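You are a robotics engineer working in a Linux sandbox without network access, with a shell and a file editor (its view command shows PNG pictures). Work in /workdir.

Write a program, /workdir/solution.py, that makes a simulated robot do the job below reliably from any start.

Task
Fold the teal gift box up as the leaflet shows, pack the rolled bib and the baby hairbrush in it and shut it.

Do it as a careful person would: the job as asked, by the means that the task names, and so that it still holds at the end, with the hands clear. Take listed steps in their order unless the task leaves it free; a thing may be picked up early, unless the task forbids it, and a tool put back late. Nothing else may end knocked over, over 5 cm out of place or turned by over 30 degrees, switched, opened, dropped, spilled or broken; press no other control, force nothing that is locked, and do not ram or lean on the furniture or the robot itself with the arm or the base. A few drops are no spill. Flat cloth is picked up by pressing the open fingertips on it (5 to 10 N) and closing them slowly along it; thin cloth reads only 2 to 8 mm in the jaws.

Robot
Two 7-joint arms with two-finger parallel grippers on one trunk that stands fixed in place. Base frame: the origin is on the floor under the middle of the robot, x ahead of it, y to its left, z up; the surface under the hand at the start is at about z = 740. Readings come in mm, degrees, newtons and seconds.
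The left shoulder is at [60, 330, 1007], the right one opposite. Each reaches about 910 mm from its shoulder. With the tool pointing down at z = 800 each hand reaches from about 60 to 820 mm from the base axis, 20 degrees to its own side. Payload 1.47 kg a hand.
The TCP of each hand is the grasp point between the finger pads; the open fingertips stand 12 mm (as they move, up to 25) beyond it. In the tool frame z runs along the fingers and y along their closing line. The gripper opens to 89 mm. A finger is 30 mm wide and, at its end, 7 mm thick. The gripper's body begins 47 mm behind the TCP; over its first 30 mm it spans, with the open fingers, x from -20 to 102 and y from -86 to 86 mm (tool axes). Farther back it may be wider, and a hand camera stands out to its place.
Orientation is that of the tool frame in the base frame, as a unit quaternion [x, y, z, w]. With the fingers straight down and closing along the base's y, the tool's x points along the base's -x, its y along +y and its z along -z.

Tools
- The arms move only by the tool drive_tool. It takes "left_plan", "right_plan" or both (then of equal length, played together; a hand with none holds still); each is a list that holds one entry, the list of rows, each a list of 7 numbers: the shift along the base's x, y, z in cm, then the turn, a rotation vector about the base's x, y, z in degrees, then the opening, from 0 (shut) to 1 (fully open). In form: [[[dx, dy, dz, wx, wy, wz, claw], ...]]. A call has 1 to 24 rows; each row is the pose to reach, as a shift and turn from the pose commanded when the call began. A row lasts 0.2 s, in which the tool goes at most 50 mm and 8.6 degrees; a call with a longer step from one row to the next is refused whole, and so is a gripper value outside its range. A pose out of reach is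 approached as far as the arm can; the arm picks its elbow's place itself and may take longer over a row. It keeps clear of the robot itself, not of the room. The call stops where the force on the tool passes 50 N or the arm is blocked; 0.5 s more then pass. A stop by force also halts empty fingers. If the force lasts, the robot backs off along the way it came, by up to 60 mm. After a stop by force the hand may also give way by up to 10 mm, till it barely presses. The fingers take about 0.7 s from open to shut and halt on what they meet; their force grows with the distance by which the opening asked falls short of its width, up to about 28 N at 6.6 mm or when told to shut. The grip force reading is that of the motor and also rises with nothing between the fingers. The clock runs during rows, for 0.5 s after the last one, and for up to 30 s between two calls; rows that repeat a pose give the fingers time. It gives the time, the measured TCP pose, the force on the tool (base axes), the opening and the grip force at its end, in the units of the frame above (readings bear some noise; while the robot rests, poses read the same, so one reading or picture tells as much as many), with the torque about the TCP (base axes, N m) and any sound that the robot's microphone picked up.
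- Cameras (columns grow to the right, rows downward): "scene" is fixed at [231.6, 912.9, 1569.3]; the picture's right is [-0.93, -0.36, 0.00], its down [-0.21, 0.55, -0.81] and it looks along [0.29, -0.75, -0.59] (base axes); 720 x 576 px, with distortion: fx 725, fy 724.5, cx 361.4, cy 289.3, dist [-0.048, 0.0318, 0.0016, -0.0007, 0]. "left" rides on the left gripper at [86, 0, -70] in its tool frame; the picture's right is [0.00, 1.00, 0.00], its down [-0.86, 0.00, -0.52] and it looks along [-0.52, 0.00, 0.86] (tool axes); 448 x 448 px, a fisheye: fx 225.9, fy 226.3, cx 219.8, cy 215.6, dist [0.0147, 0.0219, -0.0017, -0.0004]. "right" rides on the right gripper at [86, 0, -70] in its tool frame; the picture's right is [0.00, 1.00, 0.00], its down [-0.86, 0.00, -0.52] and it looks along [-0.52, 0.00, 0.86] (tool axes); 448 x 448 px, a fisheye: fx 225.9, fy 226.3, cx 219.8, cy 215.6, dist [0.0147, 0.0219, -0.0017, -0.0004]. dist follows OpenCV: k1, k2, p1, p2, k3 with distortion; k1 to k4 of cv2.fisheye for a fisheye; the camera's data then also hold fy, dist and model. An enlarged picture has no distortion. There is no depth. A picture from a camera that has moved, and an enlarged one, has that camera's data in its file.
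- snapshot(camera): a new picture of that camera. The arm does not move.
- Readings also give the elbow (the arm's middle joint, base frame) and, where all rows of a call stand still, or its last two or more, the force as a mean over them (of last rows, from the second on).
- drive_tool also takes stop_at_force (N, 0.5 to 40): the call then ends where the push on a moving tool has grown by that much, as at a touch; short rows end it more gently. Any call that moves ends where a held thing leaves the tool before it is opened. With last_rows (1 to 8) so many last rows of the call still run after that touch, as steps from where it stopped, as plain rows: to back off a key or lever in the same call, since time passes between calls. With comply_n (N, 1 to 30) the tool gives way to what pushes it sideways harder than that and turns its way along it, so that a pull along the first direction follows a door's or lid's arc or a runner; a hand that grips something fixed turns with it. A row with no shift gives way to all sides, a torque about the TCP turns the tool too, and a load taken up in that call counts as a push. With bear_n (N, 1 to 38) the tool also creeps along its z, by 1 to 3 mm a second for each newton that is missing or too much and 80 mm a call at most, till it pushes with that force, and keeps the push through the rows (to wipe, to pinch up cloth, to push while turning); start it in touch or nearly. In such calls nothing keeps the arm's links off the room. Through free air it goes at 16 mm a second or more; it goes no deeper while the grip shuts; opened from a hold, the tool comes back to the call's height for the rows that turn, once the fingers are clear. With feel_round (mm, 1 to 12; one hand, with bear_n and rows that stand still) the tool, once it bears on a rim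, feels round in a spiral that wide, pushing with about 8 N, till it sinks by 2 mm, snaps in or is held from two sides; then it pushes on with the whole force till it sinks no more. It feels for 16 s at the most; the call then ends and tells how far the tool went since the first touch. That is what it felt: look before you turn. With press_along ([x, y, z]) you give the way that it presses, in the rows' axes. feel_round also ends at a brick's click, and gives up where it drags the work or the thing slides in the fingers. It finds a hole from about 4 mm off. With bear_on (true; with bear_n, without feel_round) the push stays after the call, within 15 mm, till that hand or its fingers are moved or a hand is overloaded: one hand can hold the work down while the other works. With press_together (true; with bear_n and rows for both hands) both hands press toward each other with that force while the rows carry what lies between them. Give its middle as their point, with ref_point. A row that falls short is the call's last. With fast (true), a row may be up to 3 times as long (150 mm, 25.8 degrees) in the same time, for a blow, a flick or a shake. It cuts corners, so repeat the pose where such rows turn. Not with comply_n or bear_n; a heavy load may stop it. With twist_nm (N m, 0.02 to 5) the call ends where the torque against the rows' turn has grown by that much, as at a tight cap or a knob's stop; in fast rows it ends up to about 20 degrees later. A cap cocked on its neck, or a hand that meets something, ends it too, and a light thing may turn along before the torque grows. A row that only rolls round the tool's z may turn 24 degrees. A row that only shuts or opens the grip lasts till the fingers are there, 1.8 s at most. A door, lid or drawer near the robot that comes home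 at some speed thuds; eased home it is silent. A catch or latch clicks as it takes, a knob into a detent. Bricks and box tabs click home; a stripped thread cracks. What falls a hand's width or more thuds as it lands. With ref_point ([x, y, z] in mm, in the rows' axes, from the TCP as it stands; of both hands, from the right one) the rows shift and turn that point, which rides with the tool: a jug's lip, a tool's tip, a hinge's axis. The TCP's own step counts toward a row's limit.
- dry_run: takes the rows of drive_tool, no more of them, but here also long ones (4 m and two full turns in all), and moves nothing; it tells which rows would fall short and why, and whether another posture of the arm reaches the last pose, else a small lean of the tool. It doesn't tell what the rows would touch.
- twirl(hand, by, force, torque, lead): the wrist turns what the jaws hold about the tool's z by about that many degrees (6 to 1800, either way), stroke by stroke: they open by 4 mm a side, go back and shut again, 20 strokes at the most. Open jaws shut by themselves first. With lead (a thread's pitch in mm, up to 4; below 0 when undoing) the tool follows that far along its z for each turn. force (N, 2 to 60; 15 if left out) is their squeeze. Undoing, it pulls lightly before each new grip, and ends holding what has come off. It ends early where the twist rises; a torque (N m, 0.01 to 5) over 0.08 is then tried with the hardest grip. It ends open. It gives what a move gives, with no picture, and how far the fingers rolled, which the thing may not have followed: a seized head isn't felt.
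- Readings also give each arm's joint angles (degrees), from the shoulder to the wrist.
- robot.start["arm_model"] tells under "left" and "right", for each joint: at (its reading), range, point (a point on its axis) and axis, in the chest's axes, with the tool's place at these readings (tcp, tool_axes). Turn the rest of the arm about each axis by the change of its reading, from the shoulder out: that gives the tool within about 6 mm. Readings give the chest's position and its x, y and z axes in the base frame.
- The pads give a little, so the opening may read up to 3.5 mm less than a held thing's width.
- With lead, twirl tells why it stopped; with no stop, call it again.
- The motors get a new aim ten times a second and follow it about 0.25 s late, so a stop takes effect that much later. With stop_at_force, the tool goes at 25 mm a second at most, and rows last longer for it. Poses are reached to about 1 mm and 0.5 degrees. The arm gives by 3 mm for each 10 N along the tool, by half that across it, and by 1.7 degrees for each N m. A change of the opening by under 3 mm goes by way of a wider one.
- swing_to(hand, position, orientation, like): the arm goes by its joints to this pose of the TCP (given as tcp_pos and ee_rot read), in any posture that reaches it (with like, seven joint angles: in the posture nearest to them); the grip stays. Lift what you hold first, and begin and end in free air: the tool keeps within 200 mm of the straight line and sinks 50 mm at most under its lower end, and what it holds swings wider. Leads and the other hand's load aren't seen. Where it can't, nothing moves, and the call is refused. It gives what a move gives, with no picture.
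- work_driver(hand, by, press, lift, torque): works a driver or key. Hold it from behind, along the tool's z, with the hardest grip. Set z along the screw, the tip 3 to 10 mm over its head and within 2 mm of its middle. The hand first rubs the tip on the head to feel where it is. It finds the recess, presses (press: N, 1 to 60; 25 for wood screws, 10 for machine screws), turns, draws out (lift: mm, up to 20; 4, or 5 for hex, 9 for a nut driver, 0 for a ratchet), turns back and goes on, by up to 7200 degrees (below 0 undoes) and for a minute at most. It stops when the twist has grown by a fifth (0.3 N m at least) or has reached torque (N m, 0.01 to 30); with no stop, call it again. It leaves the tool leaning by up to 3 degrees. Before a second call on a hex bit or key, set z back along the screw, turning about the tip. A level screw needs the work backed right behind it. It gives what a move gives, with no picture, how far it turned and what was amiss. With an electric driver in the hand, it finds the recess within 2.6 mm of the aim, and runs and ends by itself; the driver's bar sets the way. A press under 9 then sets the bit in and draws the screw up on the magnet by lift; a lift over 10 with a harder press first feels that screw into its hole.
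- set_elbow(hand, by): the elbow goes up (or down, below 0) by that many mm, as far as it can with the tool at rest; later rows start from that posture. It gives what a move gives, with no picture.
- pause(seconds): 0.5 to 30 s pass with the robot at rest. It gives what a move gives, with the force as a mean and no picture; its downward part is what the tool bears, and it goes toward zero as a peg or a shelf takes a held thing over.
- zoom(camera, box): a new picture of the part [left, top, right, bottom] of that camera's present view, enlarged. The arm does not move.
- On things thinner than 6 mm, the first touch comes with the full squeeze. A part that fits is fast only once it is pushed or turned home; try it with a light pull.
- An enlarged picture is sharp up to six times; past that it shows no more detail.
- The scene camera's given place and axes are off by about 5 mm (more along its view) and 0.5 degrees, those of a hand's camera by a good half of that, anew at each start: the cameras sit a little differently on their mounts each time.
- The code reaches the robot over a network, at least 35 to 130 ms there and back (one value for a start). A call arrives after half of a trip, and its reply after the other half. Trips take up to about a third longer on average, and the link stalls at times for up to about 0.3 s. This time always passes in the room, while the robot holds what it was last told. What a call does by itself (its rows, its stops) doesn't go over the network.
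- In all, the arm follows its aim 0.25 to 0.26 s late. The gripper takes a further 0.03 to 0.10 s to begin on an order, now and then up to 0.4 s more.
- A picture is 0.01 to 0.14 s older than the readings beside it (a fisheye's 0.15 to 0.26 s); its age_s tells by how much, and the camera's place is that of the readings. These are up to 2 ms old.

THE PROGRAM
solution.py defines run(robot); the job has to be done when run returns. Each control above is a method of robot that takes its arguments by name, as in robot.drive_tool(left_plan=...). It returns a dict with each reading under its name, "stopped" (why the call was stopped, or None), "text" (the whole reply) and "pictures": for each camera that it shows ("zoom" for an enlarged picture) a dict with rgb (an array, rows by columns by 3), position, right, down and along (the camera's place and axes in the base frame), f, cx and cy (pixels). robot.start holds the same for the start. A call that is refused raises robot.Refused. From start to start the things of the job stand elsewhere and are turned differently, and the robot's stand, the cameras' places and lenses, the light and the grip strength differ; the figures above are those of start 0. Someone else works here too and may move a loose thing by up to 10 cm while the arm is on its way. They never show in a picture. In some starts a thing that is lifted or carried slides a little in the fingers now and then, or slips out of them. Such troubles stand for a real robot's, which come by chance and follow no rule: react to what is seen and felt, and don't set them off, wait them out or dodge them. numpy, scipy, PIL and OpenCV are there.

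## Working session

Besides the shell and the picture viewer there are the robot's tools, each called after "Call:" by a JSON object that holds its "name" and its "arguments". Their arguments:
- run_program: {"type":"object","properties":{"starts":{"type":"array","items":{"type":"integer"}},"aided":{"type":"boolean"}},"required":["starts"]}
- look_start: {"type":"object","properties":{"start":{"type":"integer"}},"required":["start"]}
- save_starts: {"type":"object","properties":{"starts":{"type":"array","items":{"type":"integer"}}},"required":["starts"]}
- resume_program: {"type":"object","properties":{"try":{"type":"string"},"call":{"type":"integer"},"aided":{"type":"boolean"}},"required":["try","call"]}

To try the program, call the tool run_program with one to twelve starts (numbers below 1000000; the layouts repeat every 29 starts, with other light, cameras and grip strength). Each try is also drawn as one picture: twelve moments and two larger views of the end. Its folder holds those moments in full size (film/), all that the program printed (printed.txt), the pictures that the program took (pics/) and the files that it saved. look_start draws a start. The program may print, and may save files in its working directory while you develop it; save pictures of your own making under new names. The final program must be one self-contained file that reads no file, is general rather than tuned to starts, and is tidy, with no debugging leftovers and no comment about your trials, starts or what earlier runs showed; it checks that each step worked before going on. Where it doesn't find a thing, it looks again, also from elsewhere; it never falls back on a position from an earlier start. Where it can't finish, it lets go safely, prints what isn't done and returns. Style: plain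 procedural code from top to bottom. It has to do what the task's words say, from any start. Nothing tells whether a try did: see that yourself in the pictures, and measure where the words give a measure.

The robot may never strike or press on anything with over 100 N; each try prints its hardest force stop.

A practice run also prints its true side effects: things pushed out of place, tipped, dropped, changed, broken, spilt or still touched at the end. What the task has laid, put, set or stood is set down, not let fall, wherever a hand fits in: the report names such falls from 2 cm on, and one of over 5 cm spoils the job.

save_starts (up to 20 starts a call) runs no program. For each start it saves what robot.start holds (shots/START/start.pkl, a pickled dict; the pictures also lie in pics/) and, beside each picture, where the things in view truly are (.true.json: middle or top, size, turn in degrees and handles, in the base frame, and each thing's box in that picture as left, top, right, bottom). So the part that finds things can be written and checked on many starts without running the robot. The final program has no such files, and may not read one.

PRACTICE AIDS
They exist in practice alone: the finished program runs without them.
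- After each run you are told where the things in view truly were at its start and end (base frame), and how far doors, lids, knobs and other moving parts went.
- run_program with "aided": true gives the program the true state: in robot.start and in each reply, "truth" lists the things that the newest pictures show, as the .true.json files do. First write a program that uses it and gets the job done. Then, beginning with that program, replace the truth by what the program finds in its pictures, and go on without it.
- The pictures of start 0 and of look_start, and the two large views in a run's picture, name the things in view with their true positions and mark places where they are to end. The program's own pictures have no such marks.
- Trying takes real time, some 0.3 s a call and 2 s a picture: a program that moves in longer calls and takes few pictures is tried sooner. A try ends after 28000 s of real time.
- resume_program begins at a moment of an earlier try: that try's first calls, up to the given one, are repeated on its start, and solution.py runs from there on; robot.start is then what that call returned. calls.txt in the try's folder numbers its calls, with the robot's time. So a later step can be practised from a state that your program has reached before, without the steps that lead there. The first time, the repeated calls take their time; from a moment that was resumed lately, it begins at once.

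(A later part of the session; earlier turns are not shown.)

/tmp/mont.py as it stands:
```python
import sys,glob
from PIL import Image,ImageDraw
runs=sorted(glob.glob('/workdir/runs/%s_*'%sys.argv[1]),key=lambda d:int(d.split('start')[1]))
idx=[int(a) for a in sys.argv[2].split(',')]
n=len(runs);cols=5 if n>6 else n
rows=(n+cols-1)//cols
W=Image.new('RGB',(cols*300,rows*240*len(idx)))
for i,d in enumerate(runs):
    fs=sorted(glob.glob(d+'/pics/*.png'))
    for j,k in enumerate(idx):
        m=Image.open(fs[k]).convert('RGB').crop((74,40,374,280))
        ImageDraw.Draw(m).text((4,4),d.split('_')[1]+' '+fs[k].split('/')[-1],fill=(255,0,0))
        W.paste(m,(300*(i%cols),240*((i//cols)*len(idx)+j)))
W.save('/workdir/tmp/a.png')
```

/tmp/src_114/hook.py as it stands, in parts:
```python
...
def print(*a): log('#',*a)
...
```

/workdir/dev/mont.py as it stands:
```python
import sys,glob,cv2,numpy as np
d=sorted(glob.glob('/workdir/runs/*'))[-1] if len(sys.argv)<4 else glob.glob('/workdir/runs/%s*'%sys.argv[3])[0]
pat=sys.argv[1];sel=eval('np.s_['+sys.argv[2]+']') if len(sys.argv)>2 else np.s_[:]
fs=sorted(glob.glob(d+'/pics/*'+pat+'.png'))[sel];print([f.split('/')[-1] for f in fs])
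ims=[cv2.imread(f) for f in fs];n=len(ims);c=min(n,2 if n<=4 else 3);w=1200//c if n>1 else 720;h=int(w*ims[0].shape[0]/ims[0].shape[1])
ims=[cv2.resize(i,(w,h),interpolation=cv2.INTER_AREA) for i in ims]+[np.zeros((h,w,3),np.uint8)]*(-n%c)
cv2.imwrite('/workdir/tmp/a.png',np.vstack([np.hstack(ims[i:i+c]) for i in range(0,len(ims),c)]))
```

Call:
{"name": "run_program", "arguments": {"starts": [198269,118400,40893,575387,165679,226924,240687,838726,753992,902271]}}

```text
start 198269: the program ran to its end; ended at 677 s after 358 calls; force stops 0; side effects: none; picture: runs/114_start198269/film.png
truly, at the start (base frame, mm): teal gift box middle [514.0, 16.0, 741.0], turned -12.0 degrees; rolled bib middle [665.0, 386.0, 753.0], turned -18.0 degrees; teal gift box inside top [514.0, 17.0, 743.0], turned -12.0 degrees; baby hairbrush middle [700.0, -317.0, 752.0], turned 134.0 degrees; thumb nut middle [475.0, -596.0, 748.0], turned 90.0 degrees; thumb nut middle [475.0, -534.0, 748.0], turned 90.0 degrees; guide rail middle [438.0, -830.0, 748.0], turned -90.0 degrees; guide rail middle [496.0, -830.0, 748.0], turned -90.0 degrees; brake roller middle [630.0, -598.0, 760.0], turned -90.0 degrees; thumb nut middle [475.0, -472.0, 748.0], turned 90.0 degrees; plain roller middle [630.0, -538.0, 760.0], turned -90.0 degrees; roller rest middle [630.0, -510.0, 745.0], turned -90.0 degrees; plain roller middle [630.0, -478.0, 760.0], turned -90.0 degrees; roller frame middle [635.0, -830.0, 770.0], turned -90.0 degrees; thumb nut middle [475.0, -410.0, 748.0], turned 90.0 degrees; plain roller middle [630.0, -418.0, 760.0], turned -90.0 degrees
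truly, at the end (base frame, mm): teal gift box wall top middle [502.0, -54.0, 795.0], turned to 89.3 degrees (shut 90.0, open 0.0); teal gift box lid middle [519.0, 25.0, 795.0], turned to 92.0 degrees (shut 90.0, open 0.0); teal gift box lid flap middle [503.0, -46.0, 773.0], turned to 87.0 degrees (shut 90.0, open 0.0); teal gift box inner wall middle [502.0, -50.0, 768.0], turned to 90.6 degrees (shut 90.0, open 0.0); teal gift box front wall middle [501.0, -57.0, 768.0], turned to 89.5 degrees (shut 90.0, open 0.0); teal gift box right side middle [612.0, -3.0, 768.0], turned to 89.3 degrees (shut 90.0, open 0.0); teal gift box back wall middle [534.0, 94.0, 768.0], turned to 87.9 degrees (shut 90.0, open 0.0); teal gift box left lid wing middle [428.0, 42.0, 774.0], turned to 89.6 degrees (shut 90.0, open 0.0); teal gift box left side middle [423.0, 39.0, 768.0], turned to 89.3 degrees (shut 90.0, open 0.0); thumb nut middle [475.0, -410.0, 748.0], turned 90.0 degrees; leaflet middle [927.0, 70.0, 873.0], turned -98.0 degrees
truly, parts that move: teal gift box left lid wing turns from 90 (shut) to 0 (open) degrees: 0 at the start, 0 to 160.4 on the way, 89.6 at the end; teal gift box lid turns from 90 (shut) to 0 (open) degrees: 0 at the start, -1 to 92 on the way, 92 at the end; teal gift box inner wall turns from 90 (shut) to 0 (open) degrees: -0 at the start, -1.5 to 107.4 on the way, 90.6 at the end; teal gift box left back ear turns from 90 (shut) to 0 (open) degrees: 0 at the start, -13.7 to 161 on the way, 92.2 at the end; teal gift box lid flap turns from 90 (shut) to 0 (open) degrees: 0 at the start, 0 to 108.6 on the way, 87 at the end; teal gift box wall top turns from 90 (shut) to 0 (open) degrees: -0 at the start, -0 to 157.6 on the way, 89.3 at the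 end; teal gift box back wall turns from 90 (shut) to 0 (open) degrees: -0 at the start, -0 to 90.6 on the way, 87.9 at the end; teal gift box front wall turns from 90 (shut) to 0 (open) degrees: -0 at the start, -0 to 90.5 on the way, 89.5 at the end
The box is folded, packed and shut.

start 118400: the program ran to its end; ended at 669 s after 373 calls; force stops 0; side effects: none; picture: runs/114_start118400/film.png
truly, at the start (base frame, mm): teal gift box middle [546.0, -85.0, 741.0], turned -9.0 degrees; rolled bib middle [408.0, 313.0, 753.0], turned 126.0 degrees; teal gift box inside top [546.0, -83.0, 743.0], turned -9.0 degrees; baby hairbrush middle [675.0, -408.0, 752.0], turned -1.0 degrees; teal gift box left lid wing middle [465.0, 134.0, 741.0], turned to 0.0 degrees (shut 90.0, open 0.0); thumb nut middle [425.0, -634.0, 748.0], turned 90.0 degrees; teal gift box left back ear middle [440.0, 34.0, 741.0], turned to 0.0 degrees (shut 90.0, open 0.0); thumb nut middle [425.0, -696.0, 748.0], turned 90.0 degrees; thumb nut middle [425.0, -572.0, 748.0], turned 90.0 degrees; teal gift box lid middle [576.0, 114.0, 741.0], turned to 0.0 degrees (shut 90.0, open 0.0); thumb nut middle [425.0, -510.0, 748.0], turned 90.0 degrees; teal gift box back wall middle [561.0, 17.0, 741.0], turned to -0.0 degrees (shut 90.0, open 0.0); teal gift box lid flap middle [590.0, 206.0, 741.0], turned to 0.0 degrees (shut 90.0, open 0.0); teal gift box left side middle [424.0, -67.0, 741.0], turned to 0.0 degrees (shut 90.0, open 0.0); plain roller middle [580.0, -638.0, 760.0], turned -90.0 degrees; teal gift box right lid wing middle [687.0, 100.0, 741.0], turned to 0.0 degrees (shut 90.0, open 0.0)
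truly, at the end (base frame, mm): teal gift box wall top middle [534.0, -158.0, 795.0], turned to 88.7 degrees (shut 90.0, open 0.0); teal gift box lid middle [546.0, -79.0, 794.0], turned to 92.3 degrees (shut 90.0, open 0.0); teal gift box lid flap middle [535.0, -151.0, 772.0], turned to 86.8 degrees (shut 90.0, open 0.0); teal gift box inner wall middle [535.0, -155.0, 769.0], turned to 91.3 degrees (shut 90.0, open 0.0); teal gift box front wall middle [534.0, -162.0, 768.0], turned to 89.5 degrees (shut 90.0, open 0.0); teal gift box right side middle [641.0, -100.0, 768.0], turned to 89.3 degrees (shut 90.0, open 0.0); teal gift box back wall middle [557.0, -9.0, 768.0], turned to 88.0 degrees (shut 90.0, open 0.0); teal gift box left lid wing middle [455.0, -68.0, 774.0], turned to 90.0 degrees (shut 90.0, open 0.0); teal gift box left side middle [449.0, -71.0, 768.0], turned to 89.3 degrees (shut 90.0, open 0.0); leaflet middle [882.0, 9.0, 873.0], turned -96.0 degrees
truly, parts that move: teal gift box left lid wing turns from 90 (shut) to 0 (open) degrees: 0 at the start, 0 to 161.8 on the way, 90 at the end; teal gift box left back ear turns from 90 (shut) to 0 (open) degrees: 0 at the start, -17.8 to 163.9 on the way, 92.7 at the end; teal gift box lid turns from 90 (shut) to 0 (open) degrees: 0 at the start, -0.5 to 92.3 on the way, 92.3 at the end; teal gift box back wall turns from 90 (shut) to 0 (open) degrees: -0 at the start, -0 to 90.6 on the way, 88 at the end; teal gift box lid flap turns from 90 (shut) to 0 (open) degrees: 0 at the start, 0 to 107.5 on the way, 86.8 at the end; teal gift box left side turns from 90 (shut) to 0 (open) degrees: 0 at the start, 0 to 142.6 on the way, 89.3 at the end; teal gift box right lid wing turns from 90 (shut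) to 0 (open) degrees: 0 at the start, 0 to 163.9 on the way, 93.8 at the end; teal gift box inner wall turns from 90 (shut) to 0 (open) degrees: -0 at the start, -1.8 to 108.2 on the way, 91.3 at the end
Could not pack the hairbrush: the brush is no longer under the hand
The box is folded, packed and shut.

start 40893: the program ran to its end; ended at 666 s after 367 calls; force stops 1, the hardest at 50 N; side effects: none; picture: runs/114_start40893/film.png
truly, at the start (base frame, mm): teal gift box middle [564.0, 56.0, 741.0], turned 178.0 degrees; rolled bib middle [491.0, 310.0, 753.0], turned 27.0 degrees; teal gift box inside top [564.0, 54.0, 743.0], turned 178.0 degrees; baby hairbrush middle [577.0, -348.0, 752.0], turned 0.0 degrees; teal gift box right front ear middle [445.0, 163.0, 741.0], turned to -0.0 degrees (shut 90.0, open 0.0); teal gift box inner wall middle [570.0, 218.0, 741.0], turned to -0.0 degrees (shut 90.0, open 0.0); teal gift box wall top middle [569.0, 189.0, 741.0], turned to -0.0 degrees (shut 90.0, open 0.0); teal gift box front wall middle [568.0, 159.0, 741.0], turned to -0.0 degrees (shut 90.0, open 0.0); teal gift box right side middle [441.0, 60.0, 741.0], turned to 0.0 degrees (shut 90.0, open 0.0); teal gift box left front ear middle [691.0, 153.0, 741.0], turned to -0.0 degrees (shut 90.0, open 0.0); teal gift box right lid wing middle [445.0, -145.0, 741.0], turned to 0.0 degrees (shut 90.0, open 0.0); teal gift box right back ear middle [438.0, -42.0, 741.0], turned to 0.0 degrees (shut 90.0, open 0.0); teal gift box lid middle [557.0, -146.0, 741.0], turned to 0.0 degrees (shut 90.0, open 0.0); teal gift box lid flap middle [554.0, -239.0, 741.0], turned to 0.0 degrees (shut 90.0, open 0.0); teal gift box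 left side middle [688.0, 51.0, 741.0], turned to 0.0 degrees (shut 90.0, open 0.0); teal gift box back wall middle [561.0, -48.0, 741.0], turned to -0.0 degrees (shut 90.0, open 0.0)
truly, at the end (base frame, mm): teal gift box wall top middle [567.0, 127.0, 794.0], turned to 90.9 degrees (shut 90.0, open 0.0); teal gift box lid middle [563.0, 47.0, 794.0], turned to 92.2 degrees (shut 90.0, open 0.0); teal gift box lid flap middle [566.0, 120.0, 772.0], turned to 86.6 degrees (shut 90.0, open 0.0); teal gift box inner wall middle [567.0, 124.0, 768.0], turned to 89.3 degrees (shut 90.0, open 0.0); teal gift box front wall middle [567.0, 131.0, 768.0], turned to 89.5 degrees (shut 90.0, open 0.0); teal gift box right lid wing middle [471.0, 54.0, 774.0], turned to 89.6 degrees (shut 90.0, open 0.0); teal gift box back wall middle [560.0, -24.0, 768.0], turned to 88.1 degrees (shut 90.0, open 0.0); teal gift box right side middle [467.0, 58.0, 768.0], turned to 89.3 degrees (shut 90.0, open 0.0); teal gift box left side middle [660.0, 50.0, 768.0], turned to 89.3 degrees (shut 90.0, open 0.0); teal gift box right back ear middle [493.0, -15.0, 768.0], turned to 93.4 degrees (shut 90.0, open 0.0); leaflet middle [875.0, 50.0, 873.0], turned -94.0 degrees
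truly, parts that move: teal gift box right front ear turns from 90 (shut) to 0 (open) degrees: -0 at the start, -14.3 to 143.4 on the way, 89.6 at the end; teal gift box inner wall turns from 90 (shut) to 0 (open) degrees: -0 at the start, -2.1 to 108.5 on the way, 89.3 at the end; teal gift box wall top turns from 90 (shut) to 0 (open) degrees: -0 at the start, -0 to 157.1 on the way, 90.9 at the end; teal gift box front wall turns from 90 (shut) to 0 (open) degrees: -0 at the start, -0 to 90.5 on the way, 89.5 at the end; teal gift box right side turns from 90 (shut) to 0 (open) degrees: 0 at the start, 0 to 141.5 on the way, 89.3 at the end; teal gift box left front ear turns from 90 (shut) to 0 (open) degrees: -0 at the start, -14.1 to 141.9 on the way, 89.6 at the end; teal gift box right lid wing turns from 90 (shut) to 0 (open) degrees: 0 at the start, 0 to 164.2 on the way, 89.6 at the end; teal gift box right back ear turns from 90 (shut) to 0 (open) degrees: 0 at the start, -14.3 to 164.5 on the way, 93.4 at the end
Could not fold the far side up: a hand was stopped in row 5 (right hand): the force on the tool passed its limit at 50 N (the readings are from after the stop); the commanded pose is now the measured one
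The box is folded, packed and shut.

start 575387: the program ran to its end; ended at 733 s after 393 calls; force stops 0; side effects: none; picture: runs/114_start575387/film.png
truly, at the start (base frame, mm): teal gift box middle [597.0, 53.0, 741.0], turned -27.0 degrees; rolled bib middle [492.0, 385.0, 753.0], turned 168.0 degrees; teal gift box inside top [598.0, 55.0, 743.0], turned -27.0 degrees; baby hairbrush middle [696.0, -206.0, 752.0], turned 130.0 degrees; teal gift box left lid wing middle [590.0, 287.0, 741.0], turned to 0.0 degrees (shut 90.0, open 0.0); teal gift box inner wall middle [523.0, -91.0, 741.0], turned to -0.0 degrees (shut 90.0, open 0.0); teal gift box left back ear middle [534.0, 201.0, 741.0], turned to 0.0 degrees (shut 90.0, open 0.0); teal gift box wall top middle [536.0, -65.0, 741.0], turned to -0.0 degrees (shut 90.0, open 0.0); teal gift box lid flap middle [732.0, 316.0, 741.0], turned to 0.0 degrees (shut 90.0, open 0.0); teal gift box lid middle [689.0, 232.0, 741.0], turned to 0.0 degrees (shut 90.0, open 0.0); teal gift box front wall middle [550.0, -38.0, 741.0], turned to -0.0 degrees (shut 90.0, open 0.0); teal gift box left front ear middle [441.0, 18.0, 741.0], turned to -0.0 degrees (shut 90.0, open 0.0); teal gift box back wall middle [644.0, 145.0, 741.0], turned to -0.0 degrees (shut 90.0, open 0.0); teal gift box right front ear middle [659.0, -94.0, 741.0], turned to -0.0 degrees (shut 90.0, open 0.0); teal gift box left side middle [487.0, 110.0, 741.0], turned to 0.0 degrees (shut 90.0, open 0.0); teal gift box right lid wing middle [790.0, 184.0, 741.0], turned to 0.0 degrees (shut 90.0, open 0.0)
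truly, at the end (base frame, mm): teal gift box wall top middle [548.0, -22.0, 795.0], turned to 90.1 degrees (shut 90.0, open 0.0); teal gift box lid middle [562.0, 57.0, 794.0], turned to 92.2 degrees (shut 90.0, open 0.0); teal gift box lid flap middle [550.0, -14.0, 772.0], turned to 87.0 degrees (shut 90.0, open 0.0); teal gift box inner wall middle [549.0, -18.0, 768.0], turned to 89.8 degrees (shut 90.0, open 0.0); teal gift box front wall middle [548.0, -25.0, 768.0], turned to 89.5 degrees (shut 90.0, open 0.0); teal gift box right side middle [656.0, 34.0, 768.0], turned to 89.3 degrees (shut 90.0, open 0.0); teal gift box back wall middle [574.0, 127.0, 768.0], turned to 88.0 degrees (shut 90.0, open 0.0); teal gift box left side middle [466.0, 67.0, 768.0], turned to 89.3 degrees (shut 90.0, open 0.0); leaflet middle [913.0, -48.0, 873.0], turned -86.0 degrees
truly, parts that move: teal gift box left lid wing turns from 90 (shut) to 0 (open) degrees: 0 at the start, 0 to 159.3 on the way, 89.7 at the end; teal gift box inner wall turns from 90 (shut) to 0 (open) degrees: -0 at the start, -1.6 to 108.2 on the way, 89.8 at the end; teal gift box left back ear turns from 90 (shut) to 0 (open) degrees: 0 at the start, -13.6 to 166.6 on the way, 93.1 at the end; teal gift box wall top turns from 90 (shut) to 0 (open) degrees: -0 at the start, -0.1 to 154.5 on the way, 90.1 at the end; teal gift box lid flap turns from 90 (shut) to 0 (open) degrees: 0 at the start, 0 to 108.1 on the way, 87 at the end; teal gift box lid turns from 90 (shut) to 0 (open) degrees: 0 at the start, -0.2 to 92.2 on the way, 92.2 at the end; teal gift box front wall turns from 90 (shut) to 0 (open) degrees: -0 at the start, -0 to 90.5 on the way, 89.5 at the end; teal gift box left front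 ear turns from 90 (shut) to 0 (open) degrees: -0 at the start, -13.6 to 141.1 on the way, 89.6 at the end
The box is folded, packed and shut.

start 165679: the program ran to its end; ended at 701 s after 369 calls; force stops 0; side effects: none; picture: runs/114_start165679/film.png
truly, at the start (base frame, mm): teal gift box middle [585.0, -206.0, 741.0], turned 8.0 degrees; rolled bib middle [553.0, 214.0, 753.0], turned -14.0 degrees; teal gift box inside top [585.0, -205.0, 743.0], turned 8.0 degrees; baby hairbrush middle [472.0, -466.0, 752.0], turned 35.0 degrees; teal gift box left lid wing middle [444.0, -20.0, 741.0], turned to 0.0 degrees (shut 90.0, open 0.0); teal gift box left side middle [463.0, -224.0, 741.0], turned to 0.0 degrees (shut 90.0, open 0.0); teal gift box left front ear middle [478.0, -326.0, 741.0], turned to -0.0 degrees (shut 90.0, open 0.0); teal gift box lid flap middle [541.0, 85.0, 741.0], turned to 0.0 degrees (shut 90.0, open 0.0); teal gift box left back ear middle [448.0, -123.0, 741.0], turned to 0.0 degrees (shut 90.0, open 0.0); teal gift box lid middle [555.0, -7.0, 741.0], turned to 0.0 degrees (shut 90.0, open 0.0); teal gift box back wall middle [570.0, -104.0, 741.0], turned to -0.0 degrees (shut 90.0, open 0.0); teal gift box front wall middle [600.0, -308.0, 741.0], turned to -0.0 degrees (shut 90.0, open 0.0); teal gift box wall top middle [604.0, -338.0, 741.0], turned to -0.0 degrees (shut 90.0, open 0.0); teal gift box inner wall middle [609.0, -367.0, 741.0], turned to -0.0 degrees (shut 90.0, open 0.0); teal gift box right lid wing middle [666.0, 13.0, 741.0], turned to 0.0 degrees (shut 90.0, open 0.0)
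truly, at the end (base frame, mm): teal gift box wall top middle [576.0, -256.0, 795.0], turned to 88.8 degrees (shut 90.0, open 0.0); teal gift box lid middle [573.0, -176.0, 795.0], turned to 91.8 degrees (shut 90.0, open 0.0); teal gift box lid flap middle [576.0, -248.0, 773.0], turned to 86.8 degrees (shut 90.0, open 0.0); teal gift box inner wall middle [576.0, -253.0, 769.0], turned to 91.5 degrees (shut 90.0, open 0.0); teal gift box front wall middle [576.0, -259.0, 768.0], turned to 89.5 degrees (shut 90.0, open 0.0); teal gift box left lid wing middle [481.0, -182.0, 774.0], turned to 89.9 degrees (shut 90.0, open 0.0); teal gift box left side middle [476.0, -186.0, 768.0], turned to 89.3 degrees (shut 90.0, open 0.0); teal gift box back wall middle [570.0, -105.0, 768.0], turned to 88.0 degrees (shut 90.0, open 0.0); teal gift box right side middle [670.0, -179.0, 768.0], turned to 89.3 degrees (shut 90.0, open 0.0); leaflet middle [895.0, -204.0, 873.0], turned -105.0 degrees
truly, parts that move: teal gift box left lid wing turns from 90 (shut) to 0 (open) degrees: 0 at the start, 0 to 160 on the way, 89.9 at the end; teal gift box left side turns from 90 (shut) to 0 (open) degrees: 0 at the start, 0 to 143.4 on the way, 89.3 at the end; teal gift box left front ear turns from 90 (shut) to 0 (open) degrees: -0 at the start, -19.8 to 140.3 on the way, 89.6 at the end; teal gift box lid flap turns from 90 (shut) to 0 (open) degrees: 0 at the start, -0.1 to 112.3 on the way, 86.8 at the end; teal gift box left back ear turns from 90 (shut) to 0 (open) degrees: 0 at the start, -19.8 to 165 on the way, 92.9 at the end; teal gift box lid turns from 90 (shut) to 0 (open) degrees: 0 at the start, -0.3 to 91.8 on the way, 91.8 at the end; teal gift box back wall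 turns from 90 (shut) to 0 (open) degrees: -0 at the start, -0.2 to 90.6 on the way, 88 at the end; teal gift box front wall turns from 90 (shut) to 0 (open) degrees: -0 at the start, -0 to 90.5 on the way, 89.5 at the end
The box is folded, packed and shut.

start 226924: the program ran to its end; ended at 661 s after 357 calls; force stops 0; side effects: none; picture: runs/114_start226924/film.png
truly, at the start (base frame, mm): teal gift box middle [534.0, -51.0, 741.0], turned 2.0 degrees; rolled bib middle [462.0, 383.0, 753.0], turned 95.0 degrees; teal gift box inside top [534.0, -49.0, 743.0], turned 2.0 degrees; baby hairbrush middle [686.0, -357.0, 752.0], turned -22.0 degrees; teal gift box inner wall middle [540.0, -213.0, 741.0], turned to -0.0 degrees (shut 90.0, open 0.0); teal gift box wall top middle [539.0, -184.0, 741.0], turned to -0.0 degrees (shut 90.0, open 0.0); teal gift box front wall middle [538.0, -154.0, 741.0], turned to -0.0 degrees (shut 90.0, open 0.0); teal gift box right front ear middle [661.0, -149.0, 741.0], turned to -0.0 degrees (shut 90.0, open 0.0); teal gift box left lid wing middle [415.0, 150.0, 741.0], turned to 0.0 degrees (shut 90.0, open 0.0); teal gift box left front ear middle [415.0, -158.0, 741.0], turned to -0.0 degrees (shut 90.0, open 0.0); teal gift box lid middle [527.0, 150.0, 741.0], turned to 0.0 degrees (shut 90.0, open 0.0); teal gift box left back ear middle [408.0, 47.0, 741.0], turned to 0.0 degrees (shut 90.0, open 0.0); teal gift box right side middle [657.0, -46.0, 741.0], turned to 0.0 degrees (shut 90.0, open 0.0); teal gift box back wall middle [530.0, 53.0, 741.0], turned to -0.0 degrees (shut 90.0, open 0.0); teal gift box lid flap middle [523.0, 244.0, 741.0], turned to 0.0 degrees (shut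 90.0, open 0.0); plain roller middle [580.0, -468.0, 760.0], turned -90.0 degrees
truly, at the end (base frame, mm): teal gift box wall top middle [540.0, -124.0, 795.0], turned to 89.3 degrees (shut 90.0, open 0.0); teal gift box lid middle [537.0, -44.0, 794.0], turned to 92.0 degrees (shut 90.0, open 0.0); teal gift box lid flap middle [540.0, -116.0, 772.0], turned to 87.0 degrees (shut 90.0, open 0.0); teal gift box inner wall middle [540.0, -121.0, 769.0], turned to 90.7 degrees (shut 90.0, open 0.0); teal gift box front wall middle [540.0, -128.0, 768.0], turned to 89.5 degrees (shut 90.0, open 0.0); teal gift box left lid wing middle [446.0, -51.0, 774.0], turned to 89.9 degrees (shut 90.0, open 0.0); teal gift box left side middle [441.0, -54.0, 768.0], turned to 89.3 degrees (shut 90.0, open 0.0); teal gift box back wall middle [535.0, 27.0, 768.0], turned to 88.1 degrees (shut 90.0, open 0.0); teal gift box right side middle [634.0, -47.0, 768.0], turned to 89.3 degrees (shut 90.0, open 0.0); leaflet middle [854.0, -59.0, 873.0], turned -91.0 degrees
truly, parts that move: teal gift box inner wall turns from 90 (shut) to 0 (open) degrees: -0 at the start, -1.5 to 107.8 on the way, 90.7 at the end; teal gift box wall top turns from 90 (shut) to 0 (open) degrees: -0 at the start, -0 to 156.4 on the way, 89.3 at the end; teal gift box front wall turns from 90 (shut) to 0 (open) degrees: -0 at the start, -0 to 90.5 on the way, 89.5 at the end; teal gift box right front ear turns from 90 (shut) to 0 (open) degrees: -0 at the start, -11.6 to 142.1 on the way, 89.6 at the end; teal gift box left lid wing turns from 90 (shut) to 0 (open) degrees: 0 at the start, 0 to 160.7 on the way, 89.9 at the end; teal gift box left front ear turns from 90 (shut) to 0 (open) degrees: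 -0 at the start, -18.8 to 142 on the way, 89.6 at the end; teal gift box lid turns from 90 (shut) to 0 (open) degrees: 0 at the start, -0.8 to 92 on the way, 92 at the end; teal gift box left back ear turns from 90 (shut) to 0 (open) degrees: 0 at the start, -18.7 to 164.7 on the way, 93.3 at the end
The box is folded, packed and shut.

start 240687: the program ran to its end; ended at 685 s after 366 calls; force stops 0; side effects: none; picture: runs/114_start240687/film.png
truly, at the start (base frame, mm): teal gift box middle [584.0, -108.0, 741.0], turned 17.0 degrees; rolled bib middle [791.0, 213.0, 753.0], turned 178.0 degrees; teal gift box inside top [583.0, -107.0, 743.0], turned 17.0 degrees; baby hairbrush middle [691.0, -426.0, 752.0], turned -1.0 degrees; thumb nut middle [525.0, -672.0, 748.0], turned 90.0 degrees; thumb nut middle [525.0, -610.0, 748.0], turned 90.0 degrees; thumb nut middle [525.0, -734.0, 748.0], turned 90.0 degrees; thumb nut middle [525.0, -796.0, 748.0], turned 90.0 degrees
truly, at the end (base frame, mm): teal gift box wall top middle [579.0, -182.0, 795.0], turned to 88.0 degrees (shut 90.0, open 0.0); teal gift box lid middle [571.0, -102.0, 794.0], turned to 92.5 degrees (shut 90.0, open 0.0); teal gift box lid flap middle [578.0, -174.0, 772.0], turned to 86.6 degrees (shut 90.0, open 0.0); teal gift box inner wall middle [578.0, -179.0, 769.0], turned to 91.8 degrees (shut 90.0, open 0.0); teal gift box front wall middle [579.0, -185.0, 768.0], turned to 89.5 degrees (shut 90.0, open 0.0); teal gift box left side middle [475.0, -118.0, 768.0], turned to 89.3 degrees (shut 90.0, open 0.0); teal gift box back wall middle [564.0, -32.0, 768.0], turned to 87.7 degrees (shut 90.0, open 0.0); teal gift box right side middle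 [668.0, -100.0, 768.0], turned to 89.3 degrees (shut 90.0, open 0.0)
truly, parts that move: teal gift box left front ear turns from 90 (shut) to 0 (open) degrees: -0 at the start, -17.6 to 143.4 on the way, 89.6 at the end; teal gift box lid flap turns from 90 (shut) to 0 (open) degrees: 0 at the start, -0.1 to 110.7 on the way, 86.6 at the end; teal gift box left side turns from 90 (shut) to 0 (open) degrees: 0 at the start, 0 to 142.5 on the way, 89.3 at the end; teal gift box front wall turns from 90 (shut) to 0 (open) degrees: -0 at the start, -0 to 90.5 on the way, 89.5 at the end; teal gift box wall top turns from 90 (shut) to 0 (open) degrees: -0 at the start, -0.1 to 157.6 on the way, 88 at the end; teal gift box inner wall turns from 90 (shut) to 0 (open) degrees: -0 at the start, -2.1 to 108.9 on the way, 91.8 at the end; teal gift box lid turns from 90 (shut) to 0 (open) degrees: -0 at the start, -0.7 to 92.6 on the way, 92.5 at the end; teal gift box left lid wing turns from 90 (shut) to 0 (open) degrees: 0 at the start, 0 to 161.1 on the way, 90 at the end
The box is folded, packed and shut.

start 838726: the program ran to its end; ended at 669 s after 375 calls; force stops 0; side effects: none; picture: runs/114_start838726/film.png
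truly, at the start (base frame, mm): teal gift box middle [610.0, -130.0, 741.0], turned 7.0 degrees; rolled bib middle [550.0, 252.0, 753.0], turned 127.0 degrees; teal gift box inside top [610.0, -129.0, 743.0], turned 7.0 degrees; baby hairbrush middle [623.0, -511.0, 752.0], turned 94.0 degrees; teal gift box left lid wing middle [475.0, 60.0, 741.0], turned to 0.0 degrees (shut 90.0, open 0.0); teal gift box left back ear middle [476.0, -43.0, 741.0], turned to 0.0 degrees (shut 90.0, open 0.0); teal gift box lid middle [587.0, 70.0, 741.0], turned to 0.0 degrees (shut 90.0, open 0.0); teal gift box back wall middle [598.0, -28.0, 741.0], turned to -0.0 degrees (shut 90.0, open 0.0); teal gift box lid flap middle [576.0, 162.0, 741.0], turned to 0.0 degrees (shut 90.0, open 0.0); teal gift box inner wall middle [628.0, -292.0, 741.0], turned to -0.0 degrees (shut 90.0, open 0.0); teal gift box wall top middle [625.0, -263.0, 741.0], turned to -0.0 degrees (shut 90.0, open 0.0); teal gift box left front ear middle [499.0, -246.0, 741.0], turned to -0.0 degrees (shut 90.0, open 0.0); teal gift box front wall middle [622.0, -233.0, 741.0], turned to -0.0 degrees (shut 90.0, open 0.0); teal gift box left side middle [487.0, -145.0, 741.0], turned to 0.0 degrees (shut 90.0, open 0.0); teal gift box right lid wing middle [698.0, 86.0, 741.0], turned to 0.0 degrees (shut 90.0, open 0.0); teal gift box right front ear middle [744.0, -218.0, 741.0], turned to -0.0 degrees (shut 90.0, open 0.0)
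truly, at the end (base frame, mm): teal gift box wall top middle [515.0, -255.0, 795.0], turned to 88.5 degrees (shut 90.0, open 0.0); teal gift box lid middle [513.0, -174.0, 794.0], turned to 92.2 degrees (shut 90.0, open 0.0); teal gift box lid flap middle [515.0, -247.0, 772.0], turned to 86.5 degrees (shut 90.0, open 0.0); teal gift box inner wall middle [515.0, -251.0, 769.0], turned to 91.8 degrees (shut 90.0, open 0.0); teal gift box front wall middle [515.0, -258.0, 768.0], turned to 89.5 degrees (shut 90.0, open 0.0); teal gift box left side middle [416.0, -185.0, 768.0], turned to 89.3 degrees (shut 90.0, open 0.0); teal gift box right side middle [610.0, -178.0, 768.0], turned to 89.3 degrees (shut 90.0, open 0.0); teal gift box back wall middle [510.0, -104.0, 768.0], turned to 88.0 degrees (shut 90.0, open 0.0); leaflet middle [900.0, -227.0, 873.0], turned -109.0 degrees; thumb nut middle [475.0, -610.0, 748.0], turned 90.0 degrees
truly, parts that move: teal gift box left lid wing turns from 90 (shut) to 0 (open) degrees: 0 at the start, 0 to 158.1 on the way, 89.9 at the end; teal gift box left back ear turns from 90 (shut) to 0 (open) degrees: 0 at the start, -16.4 to 165.1 on the way, 92.4 at the end; teal gift box lid turns from 90 (shut) to 0 (open) degrees: 0 at the start, -1.1 to 92.2 on the way, 92.2 at the end; teal gift box back wall turns from 90 (shut) to 0 (open) degrees: -0 at the start, -0 to 90.6 on the way, 88 at the end; teal gift box lid flap turns from 90 (shut) to 0 (open) degrees: 0 at the start, 0 to 111.2 on the way, 86.5 at the end; teal gift box inner wall turns from 90 (shut) to 0 (open) degrees: -0 at the start, -1.6 to 109 on the way, 91.8 at the end; teal gift box wall top turns from 90 (shut) to 0 (open) degrees: -0 at the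 start, -0.1 to 156.5 on the way, 88.5 at the end; teal gift box left front ear turns from 90 (shut) to 0 (open) degrees: -0 at the start, -16.4 to 142.8 on the way, 89.6 at the end
The box is folded, packed and shut.

start 753992: the program ran to its end; ended at 701 s after 365 calls; force stops 0; side effects: none; picture: runs/114_start753992/film.png
truly, at the start (base frame, mm): teal gift box middle [578.0, -95.0, 741.0], turned -16.0 degrees; rolled bib middle [568.0, 337.0, 753.0], turned 65.0 degrees; teal gift box inside top [579.0, -93.0, 743.0], turned -16.0 degrees; baby hairbrush middle [659.0, -346.0, 752.0], turned 29.0 degrees; thumb nut middle [475.0, -634.0, 748.0], turned 90.0 degrees; thumb nut middle [475.0, -572.0, 748.0], turned 90.0 degrees; thumb nut middle [475.0, -696.0, 748.0], turned 90.0 degrees; thumb nut middle [475.0, -510.0, 748.0], turned 90.0 degrees; teal gift box left lid wing middle [527.0, 133.0, 741.0], turned to 0.0 degrees (shut 90.0, open 0.0); teal gift box left back ear middle [488.0, 38.0, 741.0], turned to 0.0 degrees (shut 90.0, open 0.0); teal gift box lid middle [634.0, 99.0, 741.0], turned to 0.0 degrees (shut 90.0, open 0.0); teal gift box left side middle [460.0, -60.0, 741.0], turned to 0.0 degrees (shut 90.0, open 0.0); teal gift box back wall middle [607.0, 5.0, 741.0], turned to -0.0 degrees (shut 90.0, open 0.0); teal gift box lid flap middle [660.0, 189.0, 741.0], turned to 0.0 degrees (shut 90.0, open 0.0); plain roller middle [630.0, -638.0, 760.0], turned -90.0 degrees; plain roller middle [630.0, -578.0, 760.0], turned -90.0 degrees
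truly, at the end (base frame, mm): teal gift box wall top middle [573.0, -165.0, 795.0], turned to 88.9 degrees (shut 90.0, open 0.0); teal gift box lid middle [579.0, -85.0, 794.0], turned to 92.3 degrees (shut 90.0, open 0.0); teal gift box lid flap middle [573.0, -158.0, 772.0], turned to 86.3 degrees (shut 90.0, open 0.0); teal gift box inner wall middle [573.0, -162.0, 769.0], turned to 91.4 degrees (shut 90.0, open 0.0); teal gift box front wall middle [573.0, -169.0, 768.0], turned to 89.5 degrees (shut 90.0, open 0.0); teal gift box left lid wing middle [487.0, -82.0, 774.0], turned to 89.9 degrees (shut 90.0, open 0.0); teal gift box left side middle [482.0, -85.0, 768.0], turned to 89.3 degrees (shut 90.0, open 0.0); teal gift box back wall middle [584.0, -15.0, 768.0], turned to 87.8 degrees (shut 90.0, open 0.0); teal gift box right side middle [675.0, -99.0, 768.0], turned to 89.3 degrees (shut 90.0, open 0.0); leaflet middle [893.0, -86.0, 873.0], turned -103.0 degrees
truly, parts that move: teal gift box left lid wing turns from 90 (shut) to 0 (open) degrees: 0 at the start, 0 to 159.2 on the way, 89.9 at the end; teal gift box left back ear turns from 90 (shut) to 0 (open) degrees: 0 at the start, -14.5 to 159.8 on the way, 91.4 at the end; teal gift box lid turns from 90 (shut) to 0 (open) degrees: 0 at the start, -0.2 to 92.3 on the way, 92.3 at the end; teal gift box left side turns from 90 (shut) to 0 (open) degrees: 0 at the start, 0 to 141.7 on the way, 89.3 at the end; teal gift box back wall turns from 90 (shut) to 0 (open) degrees: -0 at the start, -0.1 to 90.6 on the way, 87.8 at the end; teal gift box lid flap turns from 90 (shut) to 0 (open) degrees: 0 at the start, 0 to 110.5 on the way, 86.3 at the end; teal gift box inner wall turns from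 90 (shut) to 0 (open) degrees: -0 at the start, -1.5 to 107.8 on the way, 91.4 at the end; teal gift box wall top turns from 90 (shut) to 0 (open) degrees: -0 at the start, -0.1 to 154.2 on the way, 88.9 at the end
The box is folded, packed and shut.

start 902271: the program ran to its end; ended at 680 s after 369 calls; force stops 0; side effects: none; picture: runs/114_start902271/film.png
truly, at the start (base frame, mm): teal gift box middle [489.0, -84.0, 741.0], turned 35.0 degrees; rolled bib middle [538.0, 310.0, 753.0], turned -129.0 degrees; teal gift box inside top [488.0, -83.0, 743.0], turned 35.0 degrees; baby hairbrush middle [694.0, -291.0, 752.0], turned 69.0 degrees; teal gift box right lid wing middle [462.0, 148.0, 741.0], turned to 0.0 degrees (shut 90.0, open 0.0); teal gift box right back ear middle [530.0, 71.0, 741.0], turned to 0.0 degrees (shut 90.0, open 0.0); teal gift box lid middle [373.0, 80.0, 741.0], turned to -0.0 degrees (shut 90.0, open 0.0); teal gift box left front ear middle [447.0, -239.0, 741.0], turned to -0.0 degrees (shut 90.0, open 0.0); teal gift box left side middle [388.0, -155.0, 741.0], turned to 0.0 degrees (shut 90.0, open 0.0); teal gift box right side middle [589.0, -13.0, 741.0], turned to 0.0 degrees (shut 90.0, open 0.0); teal gift box lid flap middle [319.0, 157.0, 741.0], turned to 0.0 degrees (shut 90.0, open 0.0); teal gift box back wall middle [429.0, 0.0, 741.0], turned to -0.0 degrees (shut 90.0, open 0.0); teal gift box front wall middle [548.0, -168.0, 741.0], turned to -0.0 degrees (shut 90.0, open 0.0); teal gift box wall top middle [565.0, -193.0, 741.0], turned to -0.0 degrees (shut 90.0, open 0.0); teal gift box left back ear middle [329.0, -71.0, 741.0], turned to 0.0 degrees (shut 90.0, open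 0.0); teal gift box inner wall middle [582.0, -217.0, 741.0], turned to -0.0 degrees (shut 90.0, open 0.0)
truly, at the end (base frame, mm): teal gift box middle [520.0, -118.0, 741.0], turned 7.0 degrees; teal gift box wall top middle [530.0, -191.0, 795.0], turned to 88.0 degrees (shut 90.0, open 0.0); teal gift box lid middle [520.0, -112.0, 794.0], turned to 92.2 degrees (shut 90.0, open 0.0); teal gift box lid flap middle [529.0, -184.0, 772.0], turned to 86.8 degrees (shut 90.0, open 0.0); teal gift box inner wall middle [529.0, -188.0, 769.0], turned to 91.9 degrees (shut 90.0, open 0.0); teal gift box front wall middle [530.0, -195.0, 768.0], turned to 89.5 degrees (shut 90.0, open 0.0); teal gift box left lid wing middle [428.0, -126.0, 774.0], turned to 89.4 degrees (shut 90.0, open 0.0); teal gift box left side middle [424.0, -130.0, 768.0], turned to 89.3 degrees (shut 90.0, open 0.0); teal gift box back wall middle [511.0, -41.0, 768.0], turned to 87.9 degrees (shut 90.0, open 0.0); teal gift box right side middle [616.0, -106.0, 768.0], turned to 89.3 degrees (shut 90.0, open 0.0); leaflet middle [866.0, 49.0, 873.0], turned -80.0 degrees
truly, parts that move: teal gift box right lid wing turns from 90 (shut) to 0 (open) degrees: 0 at the start, 0 to 166.9 on the way, 95.6 at the end; teal gift box right back ear turns from 90 (shut) to 0 (open) degrees: 0 at the start, -14.2 to 159.7 on the way, 91.9 at the end; teal gift box lid turns from 90 (shut) to 0 (open) degrees: -0 at the start, -1.3 to 92.2 on the way, 92.2 at the end; teal gift box left front ear turns from 90 (shut) to 0 (open) degrees: -0 at the start, -19.1 to 142.3 on the way, 89.6 at the end; teal gift box left side turns from 90 (shut) to 0 (open) degrees: 0 at the start, 0 to 143.1 on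 the way, 89.3 at the end; teal gift box right side turns from 90 (shut) to 0 (open) degrees: 0 at the start, 0 to 141.5 on the way, 89.3 at the end; teal gift box lid flap turns from 90 (shut) to 0 (open) degrees: 0 at the start, 0 to 110.6 on the way, 86.8 at the end; teal gift box back wall turns from 90 (shut) to 0 (open) degrees: -0 at the start, -0 to 90.5 on the way, 87.9 at the end
The box is folded, packed and shut.
```

```bash
cd /workdir; python3 /tmp/mont.py 114 -3,-1; ls runs/114_start40893 runs/114_start40893/film; sed -n 1,60p runs/114_start40893/calls.txt | cut -c1-170
```

```text
runs/114_start40893:
calls.txt
film
film.png
pics
printed.txt
solution.py

runs/114_start40893/film:
00_0s.png
01_28s.png
02_53s.png
03_99s.png
04_129s.png
05_164s.png
06_208s.png
07_264s.png
08_328s.png
09_453s.png
10_561s.png
11_666s.png
1 1.3 s drive_tool
2 3.0 s swing_to
3 4.4 s swing_to
4 5.5 s pause
5 5.5 s snapshot
6 5.7 s snapshot
7 9.7 s swing_to
8 13.6 s swing_to
9 14.7 s pause
10 14.7 s snapshot
11 14.8 s snapshot
12 21.9 s drive_tool
13 21.9 s snapshot
14 22.0 s snapshot
15 23.9 s drive_tool
16 26.2 s drive_tool
17 27.6 s drive_tool
18 27.6 s snapshot
19 29.3 s drive_tool
20 31.1 s drive_tool
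21 32.4 s drive_tool
22 32.5 s snapshot
23 34.9 s drive_tool
24 36.7 s drive_tool
25 38.2 s drive_tool
26 39.8 s drive_tool
27 41.3 s drive_tool
28 44.6 s drive_tool
29 47.8 s drive_tool
30 49.7 s drive_tool
31 51.1 s drive_tool
32 51.1 s snapshot
33 52.9 s drive_tool
34 54.9 s drive_tool
35 56.2 s drive_tool
36 56.3 s snapshot
37 58.8 s drive_tool
38 60.5 s drive_tool
39 62.1 s drive_tool
40 63.6 s drive_tool
41 66.8 s drive_tool
42 69.0 s drive_tool
43 70.7 s drive_tool
44 73.5 s drive_tool
45 76.5 s drive_tool
46 84.0 s pause
47 85.8 s drive_tool
48 87.9 s drive_tool
49 88.0 s snapshot
50 90.5 s drive_tool
51 92.3 s drive_tool
52 93.8 s drive_tool
53 95.4 s drive_tool
54 98.6 s drive_tool
55 100.7 s drive_tool
56 102.5 s drive_tool
57 105.2 s drive_tool
58 108.2 s drive_tool
59 115.7 s pause
60 117.6 s drive_tool
```

View /workdir/tmp/a.png

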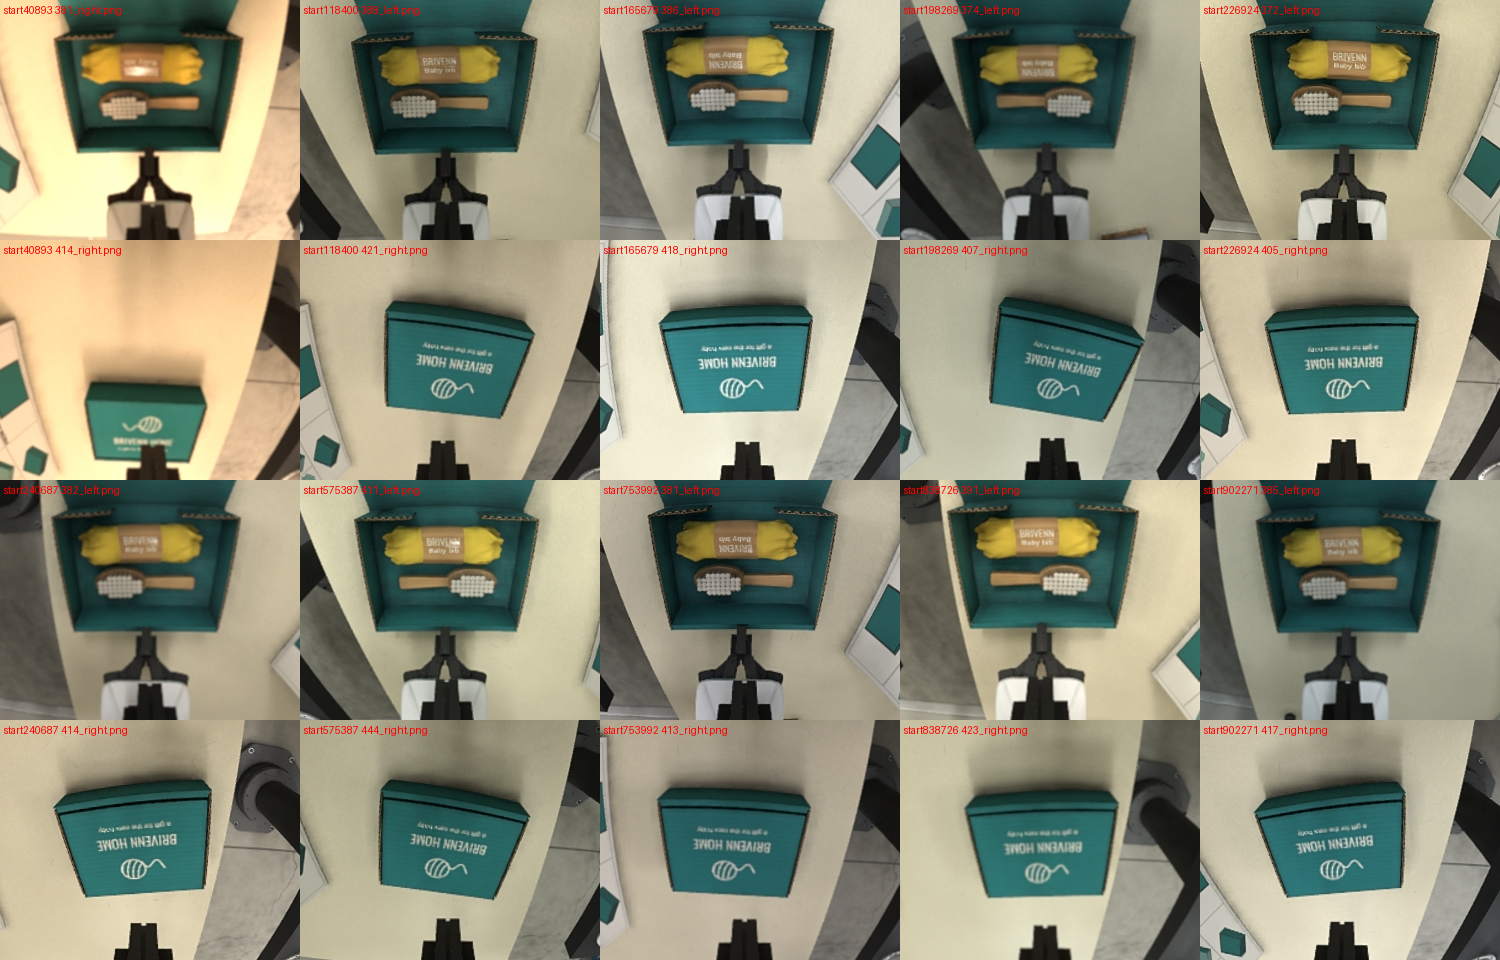

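```bash
cd /workdir; cat > solution.py <<'E'
def run(robot):
    keep = ("tcp_pos", "_force", "torque", "stopped", "elbow", "angles", "width")
    print("\n".join(l[:200] for l in robot.start["text"].split("\n") if any(k in l for k in keep)))
    for t in robot.start.get("truth", []):
        if t["name"] in ("teal gift box", "teal gift box left side"):
            print(t["name"], t["centre"], t.get("yaw"), t.get("now"))
E
```

```text
(no output)
```

Call:
{"name": "resume_program", "arguments": {"try": "114_start40893", "call": 26, "aided": true}}

```text
start 40893: the program ran to its end; ended at 40 s after 0 calls; force stops 0; side effects: gift box is still touched; gift box left side is still touched; picture: runs/115_start40893/film.png
truly, at the start (base frame, mm): teal gift box middle [564.0, 56.0, 741.0], turned 178.0 degrees; rolled bib middle [491.0, 310.0, 753.0], turned 27.0 degrees; teal gift box inside top [564.0, 54.0, 743.0], turned 178.0 degrees; baby hairbrush middle [577.0, -348.0, 752.0], turned 0.0 degrees; teal gift box right front ear middle [445.0, 163.0, 741.0], turned to -0.0 degrees (shut 90.0, open 0.0); teal gift box inner wall middle [570.0, 218.0, 741.0], turned to -0.0 degrees (shut 90.0, open 0.0); teal gift box wall top middle [569.0, 189.0, 741.0], turned to -0.0 degrees (shut 90.0, open 0.0); teal gift box front wall middle [568.0, 159.0, 741.0], turned to -0.0 degrees (shut 90.0, open 0.0); teal gift box right side middle [441.0, 60.0, 741.0], turned to 0.0 degrees (shut 90.0, open 0.0); teal gift box left front ear middle [691.0, 153.0, 741.0], turned to -0.0 degrees (shut 90.0, open 0.0); teal gift box right lid wing middle [445.0, -145.0, 741.0], turned to 0.0 degrees (shut 90.0, open 0.0); teal gift box right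 back ear middle [438.0, -42.0, 741.0], turned to 0.0 degrees (shut 90.0, open 0.0); teal gift box lid middle [557.0, -146.0, 741.0], turned to 0.0 degrees (shut 90.0, open 0.0); teal gift box lid flap middle [554.0, -239.0, 741.0], turned to 0.0 degrees (shut 90.0, open 0.0); teal gift box left side middle [688.0, 51.0, 741.0], turned to 0.0 degrees (shut 90.0, open 0.0); teal gift box back wall middle [561.0, -48.0, 741.0], turned to -0.0 degrees (shut 90.0, open 0.0)
truly, at the end (base frame, mm): teal gift box middle [565.0, 56.0, 741.0], turned 178.0 degrees; rolled bib middle [491.0, 310.0, 753.0], turned 27.0 degrees; teal gift box inside top [565.0, 54.0, 743.0], turned 178.0 degrees; baby hairbrush middle [577.0, -348.0, 752.0], turned 0.0 degrees; teal gift box left side middle [688.0, 51.0, 741.0], turned to 0.0 degrees (shut 90.0, open 0.0); teal gift box back wall middle [561.0, -48.0, 741.0], turned to 0.1 degrees (shut 90.0, open 0.0); teal gift box left front ear middle [691.0, 154.0, 742.0], turned to -0.0 degrees (shut 90.0, open 0.0); teal gift box front wall middle [569.0, 159.0, 741.0], turned to -0.0 degrees (shut 90.0, open 0.0); teal gift box left back ear middle [684.0, -51.0, 741.0], turned to 0.1 degrees (shut 90.0, open 0.0); teal gift box right side middle [442.0, 60.0, 741.0], turned to 0.0 degrees (shut 90.0, open 0.0); teal gift box right back ear middle [438.0, -42.0, 742.0], turned to 0.1 degrees (shut 90.0, open 0.0); teal gift box wall top middle [570.0, 189.0, 742.0], turned to -0.0 degrees (shut 90.0, open 0.0); leaflet middle [875.0, 50.0, 873.0], turned -94.0 degrees; teal gift box right front ear middle [446.0, 163.0, 742.0], turned to -0.0 degrees (shut 90.0, open 0.0); teal gift box inner wall middle [571.0, 218.0, 742.0],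 turned to -0.0 degrees (shut 90.0, open 0.0); teal gift box lid middle [557.0, -146.0, 742.0], turned to -0.0 degrees (shut 90.0, open 0.0)
truly, parts that move: teal gift box right front ear turns from 90 (shut) to 0 (open) degrees: -0 at the start, -0 to -0 on the way, -0 at the end; teal gift box inner wall turns from 90 (shut) to 0 (open) degrees: -0 at the start, -0 to -0 on the way, -0 at the end; teal gift box wall top turns from 90 (shut) to 0 (open) degrees: -0 at the start, -0 to -0 on the way, -0 at the end; teal gift box front wall turns from 90 (shut) to 0 (open) degrees: -0 at the start, -0 to -0 on the way, -0 at the end; teal gift box right side turns from 90 (shut) to 0 (open) degrees: 0 at the start, 0 to 0 on the way, 0 at the end; teal gift box left front ear turns from 90 (shut) to 0 (open) degrees: -0 at the start, -0 to -0 on the way, -0 at the end; teal gift box right lid wing turns from 90 (shut) to 0 (open) degrees: 0 at the start, 0 to 0 on the way, 0 at the end; teal gift box right back ear turns from 90 (shut) to 0 (open) degrees: 0 at the start, 0 to 0.1 on the way, 0.1 at the end
left_tcp_pos: [718.8, 66.3, 768.0]
left_force: [14.0, 0.5, 5.0]
left_ft_torque: [0.01, -0.35, -0.06]
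left_grip_width: 0.0
left_grip_force: 18.2
left_joint angles: [18.8, 57.8, -3.2, 65.3, 27.4, 52.9, 89.3]
left_elbow: [322.1, 242.0, 1120.3]
right_tcp_pos: [563.1, 39.1, 770.6]
right_force: [-8.1, 0.4, 22.9]
right_ft_torque: [-0.06, 0.25, -0.01]
right_grip_width: 0.0
right_grip_force: 17.2
right_joint angles: [27.4, 37.7, 5.6, 103.1, 37.4, 29.8, 91.9]
right_elbow: [254.4, -224.8, 1208.8]
teal gift box [565.0, 56.0, 741.0] 178.0 None
teal gift box left side [688.0, 51.0, 741.0] None 0.0
```

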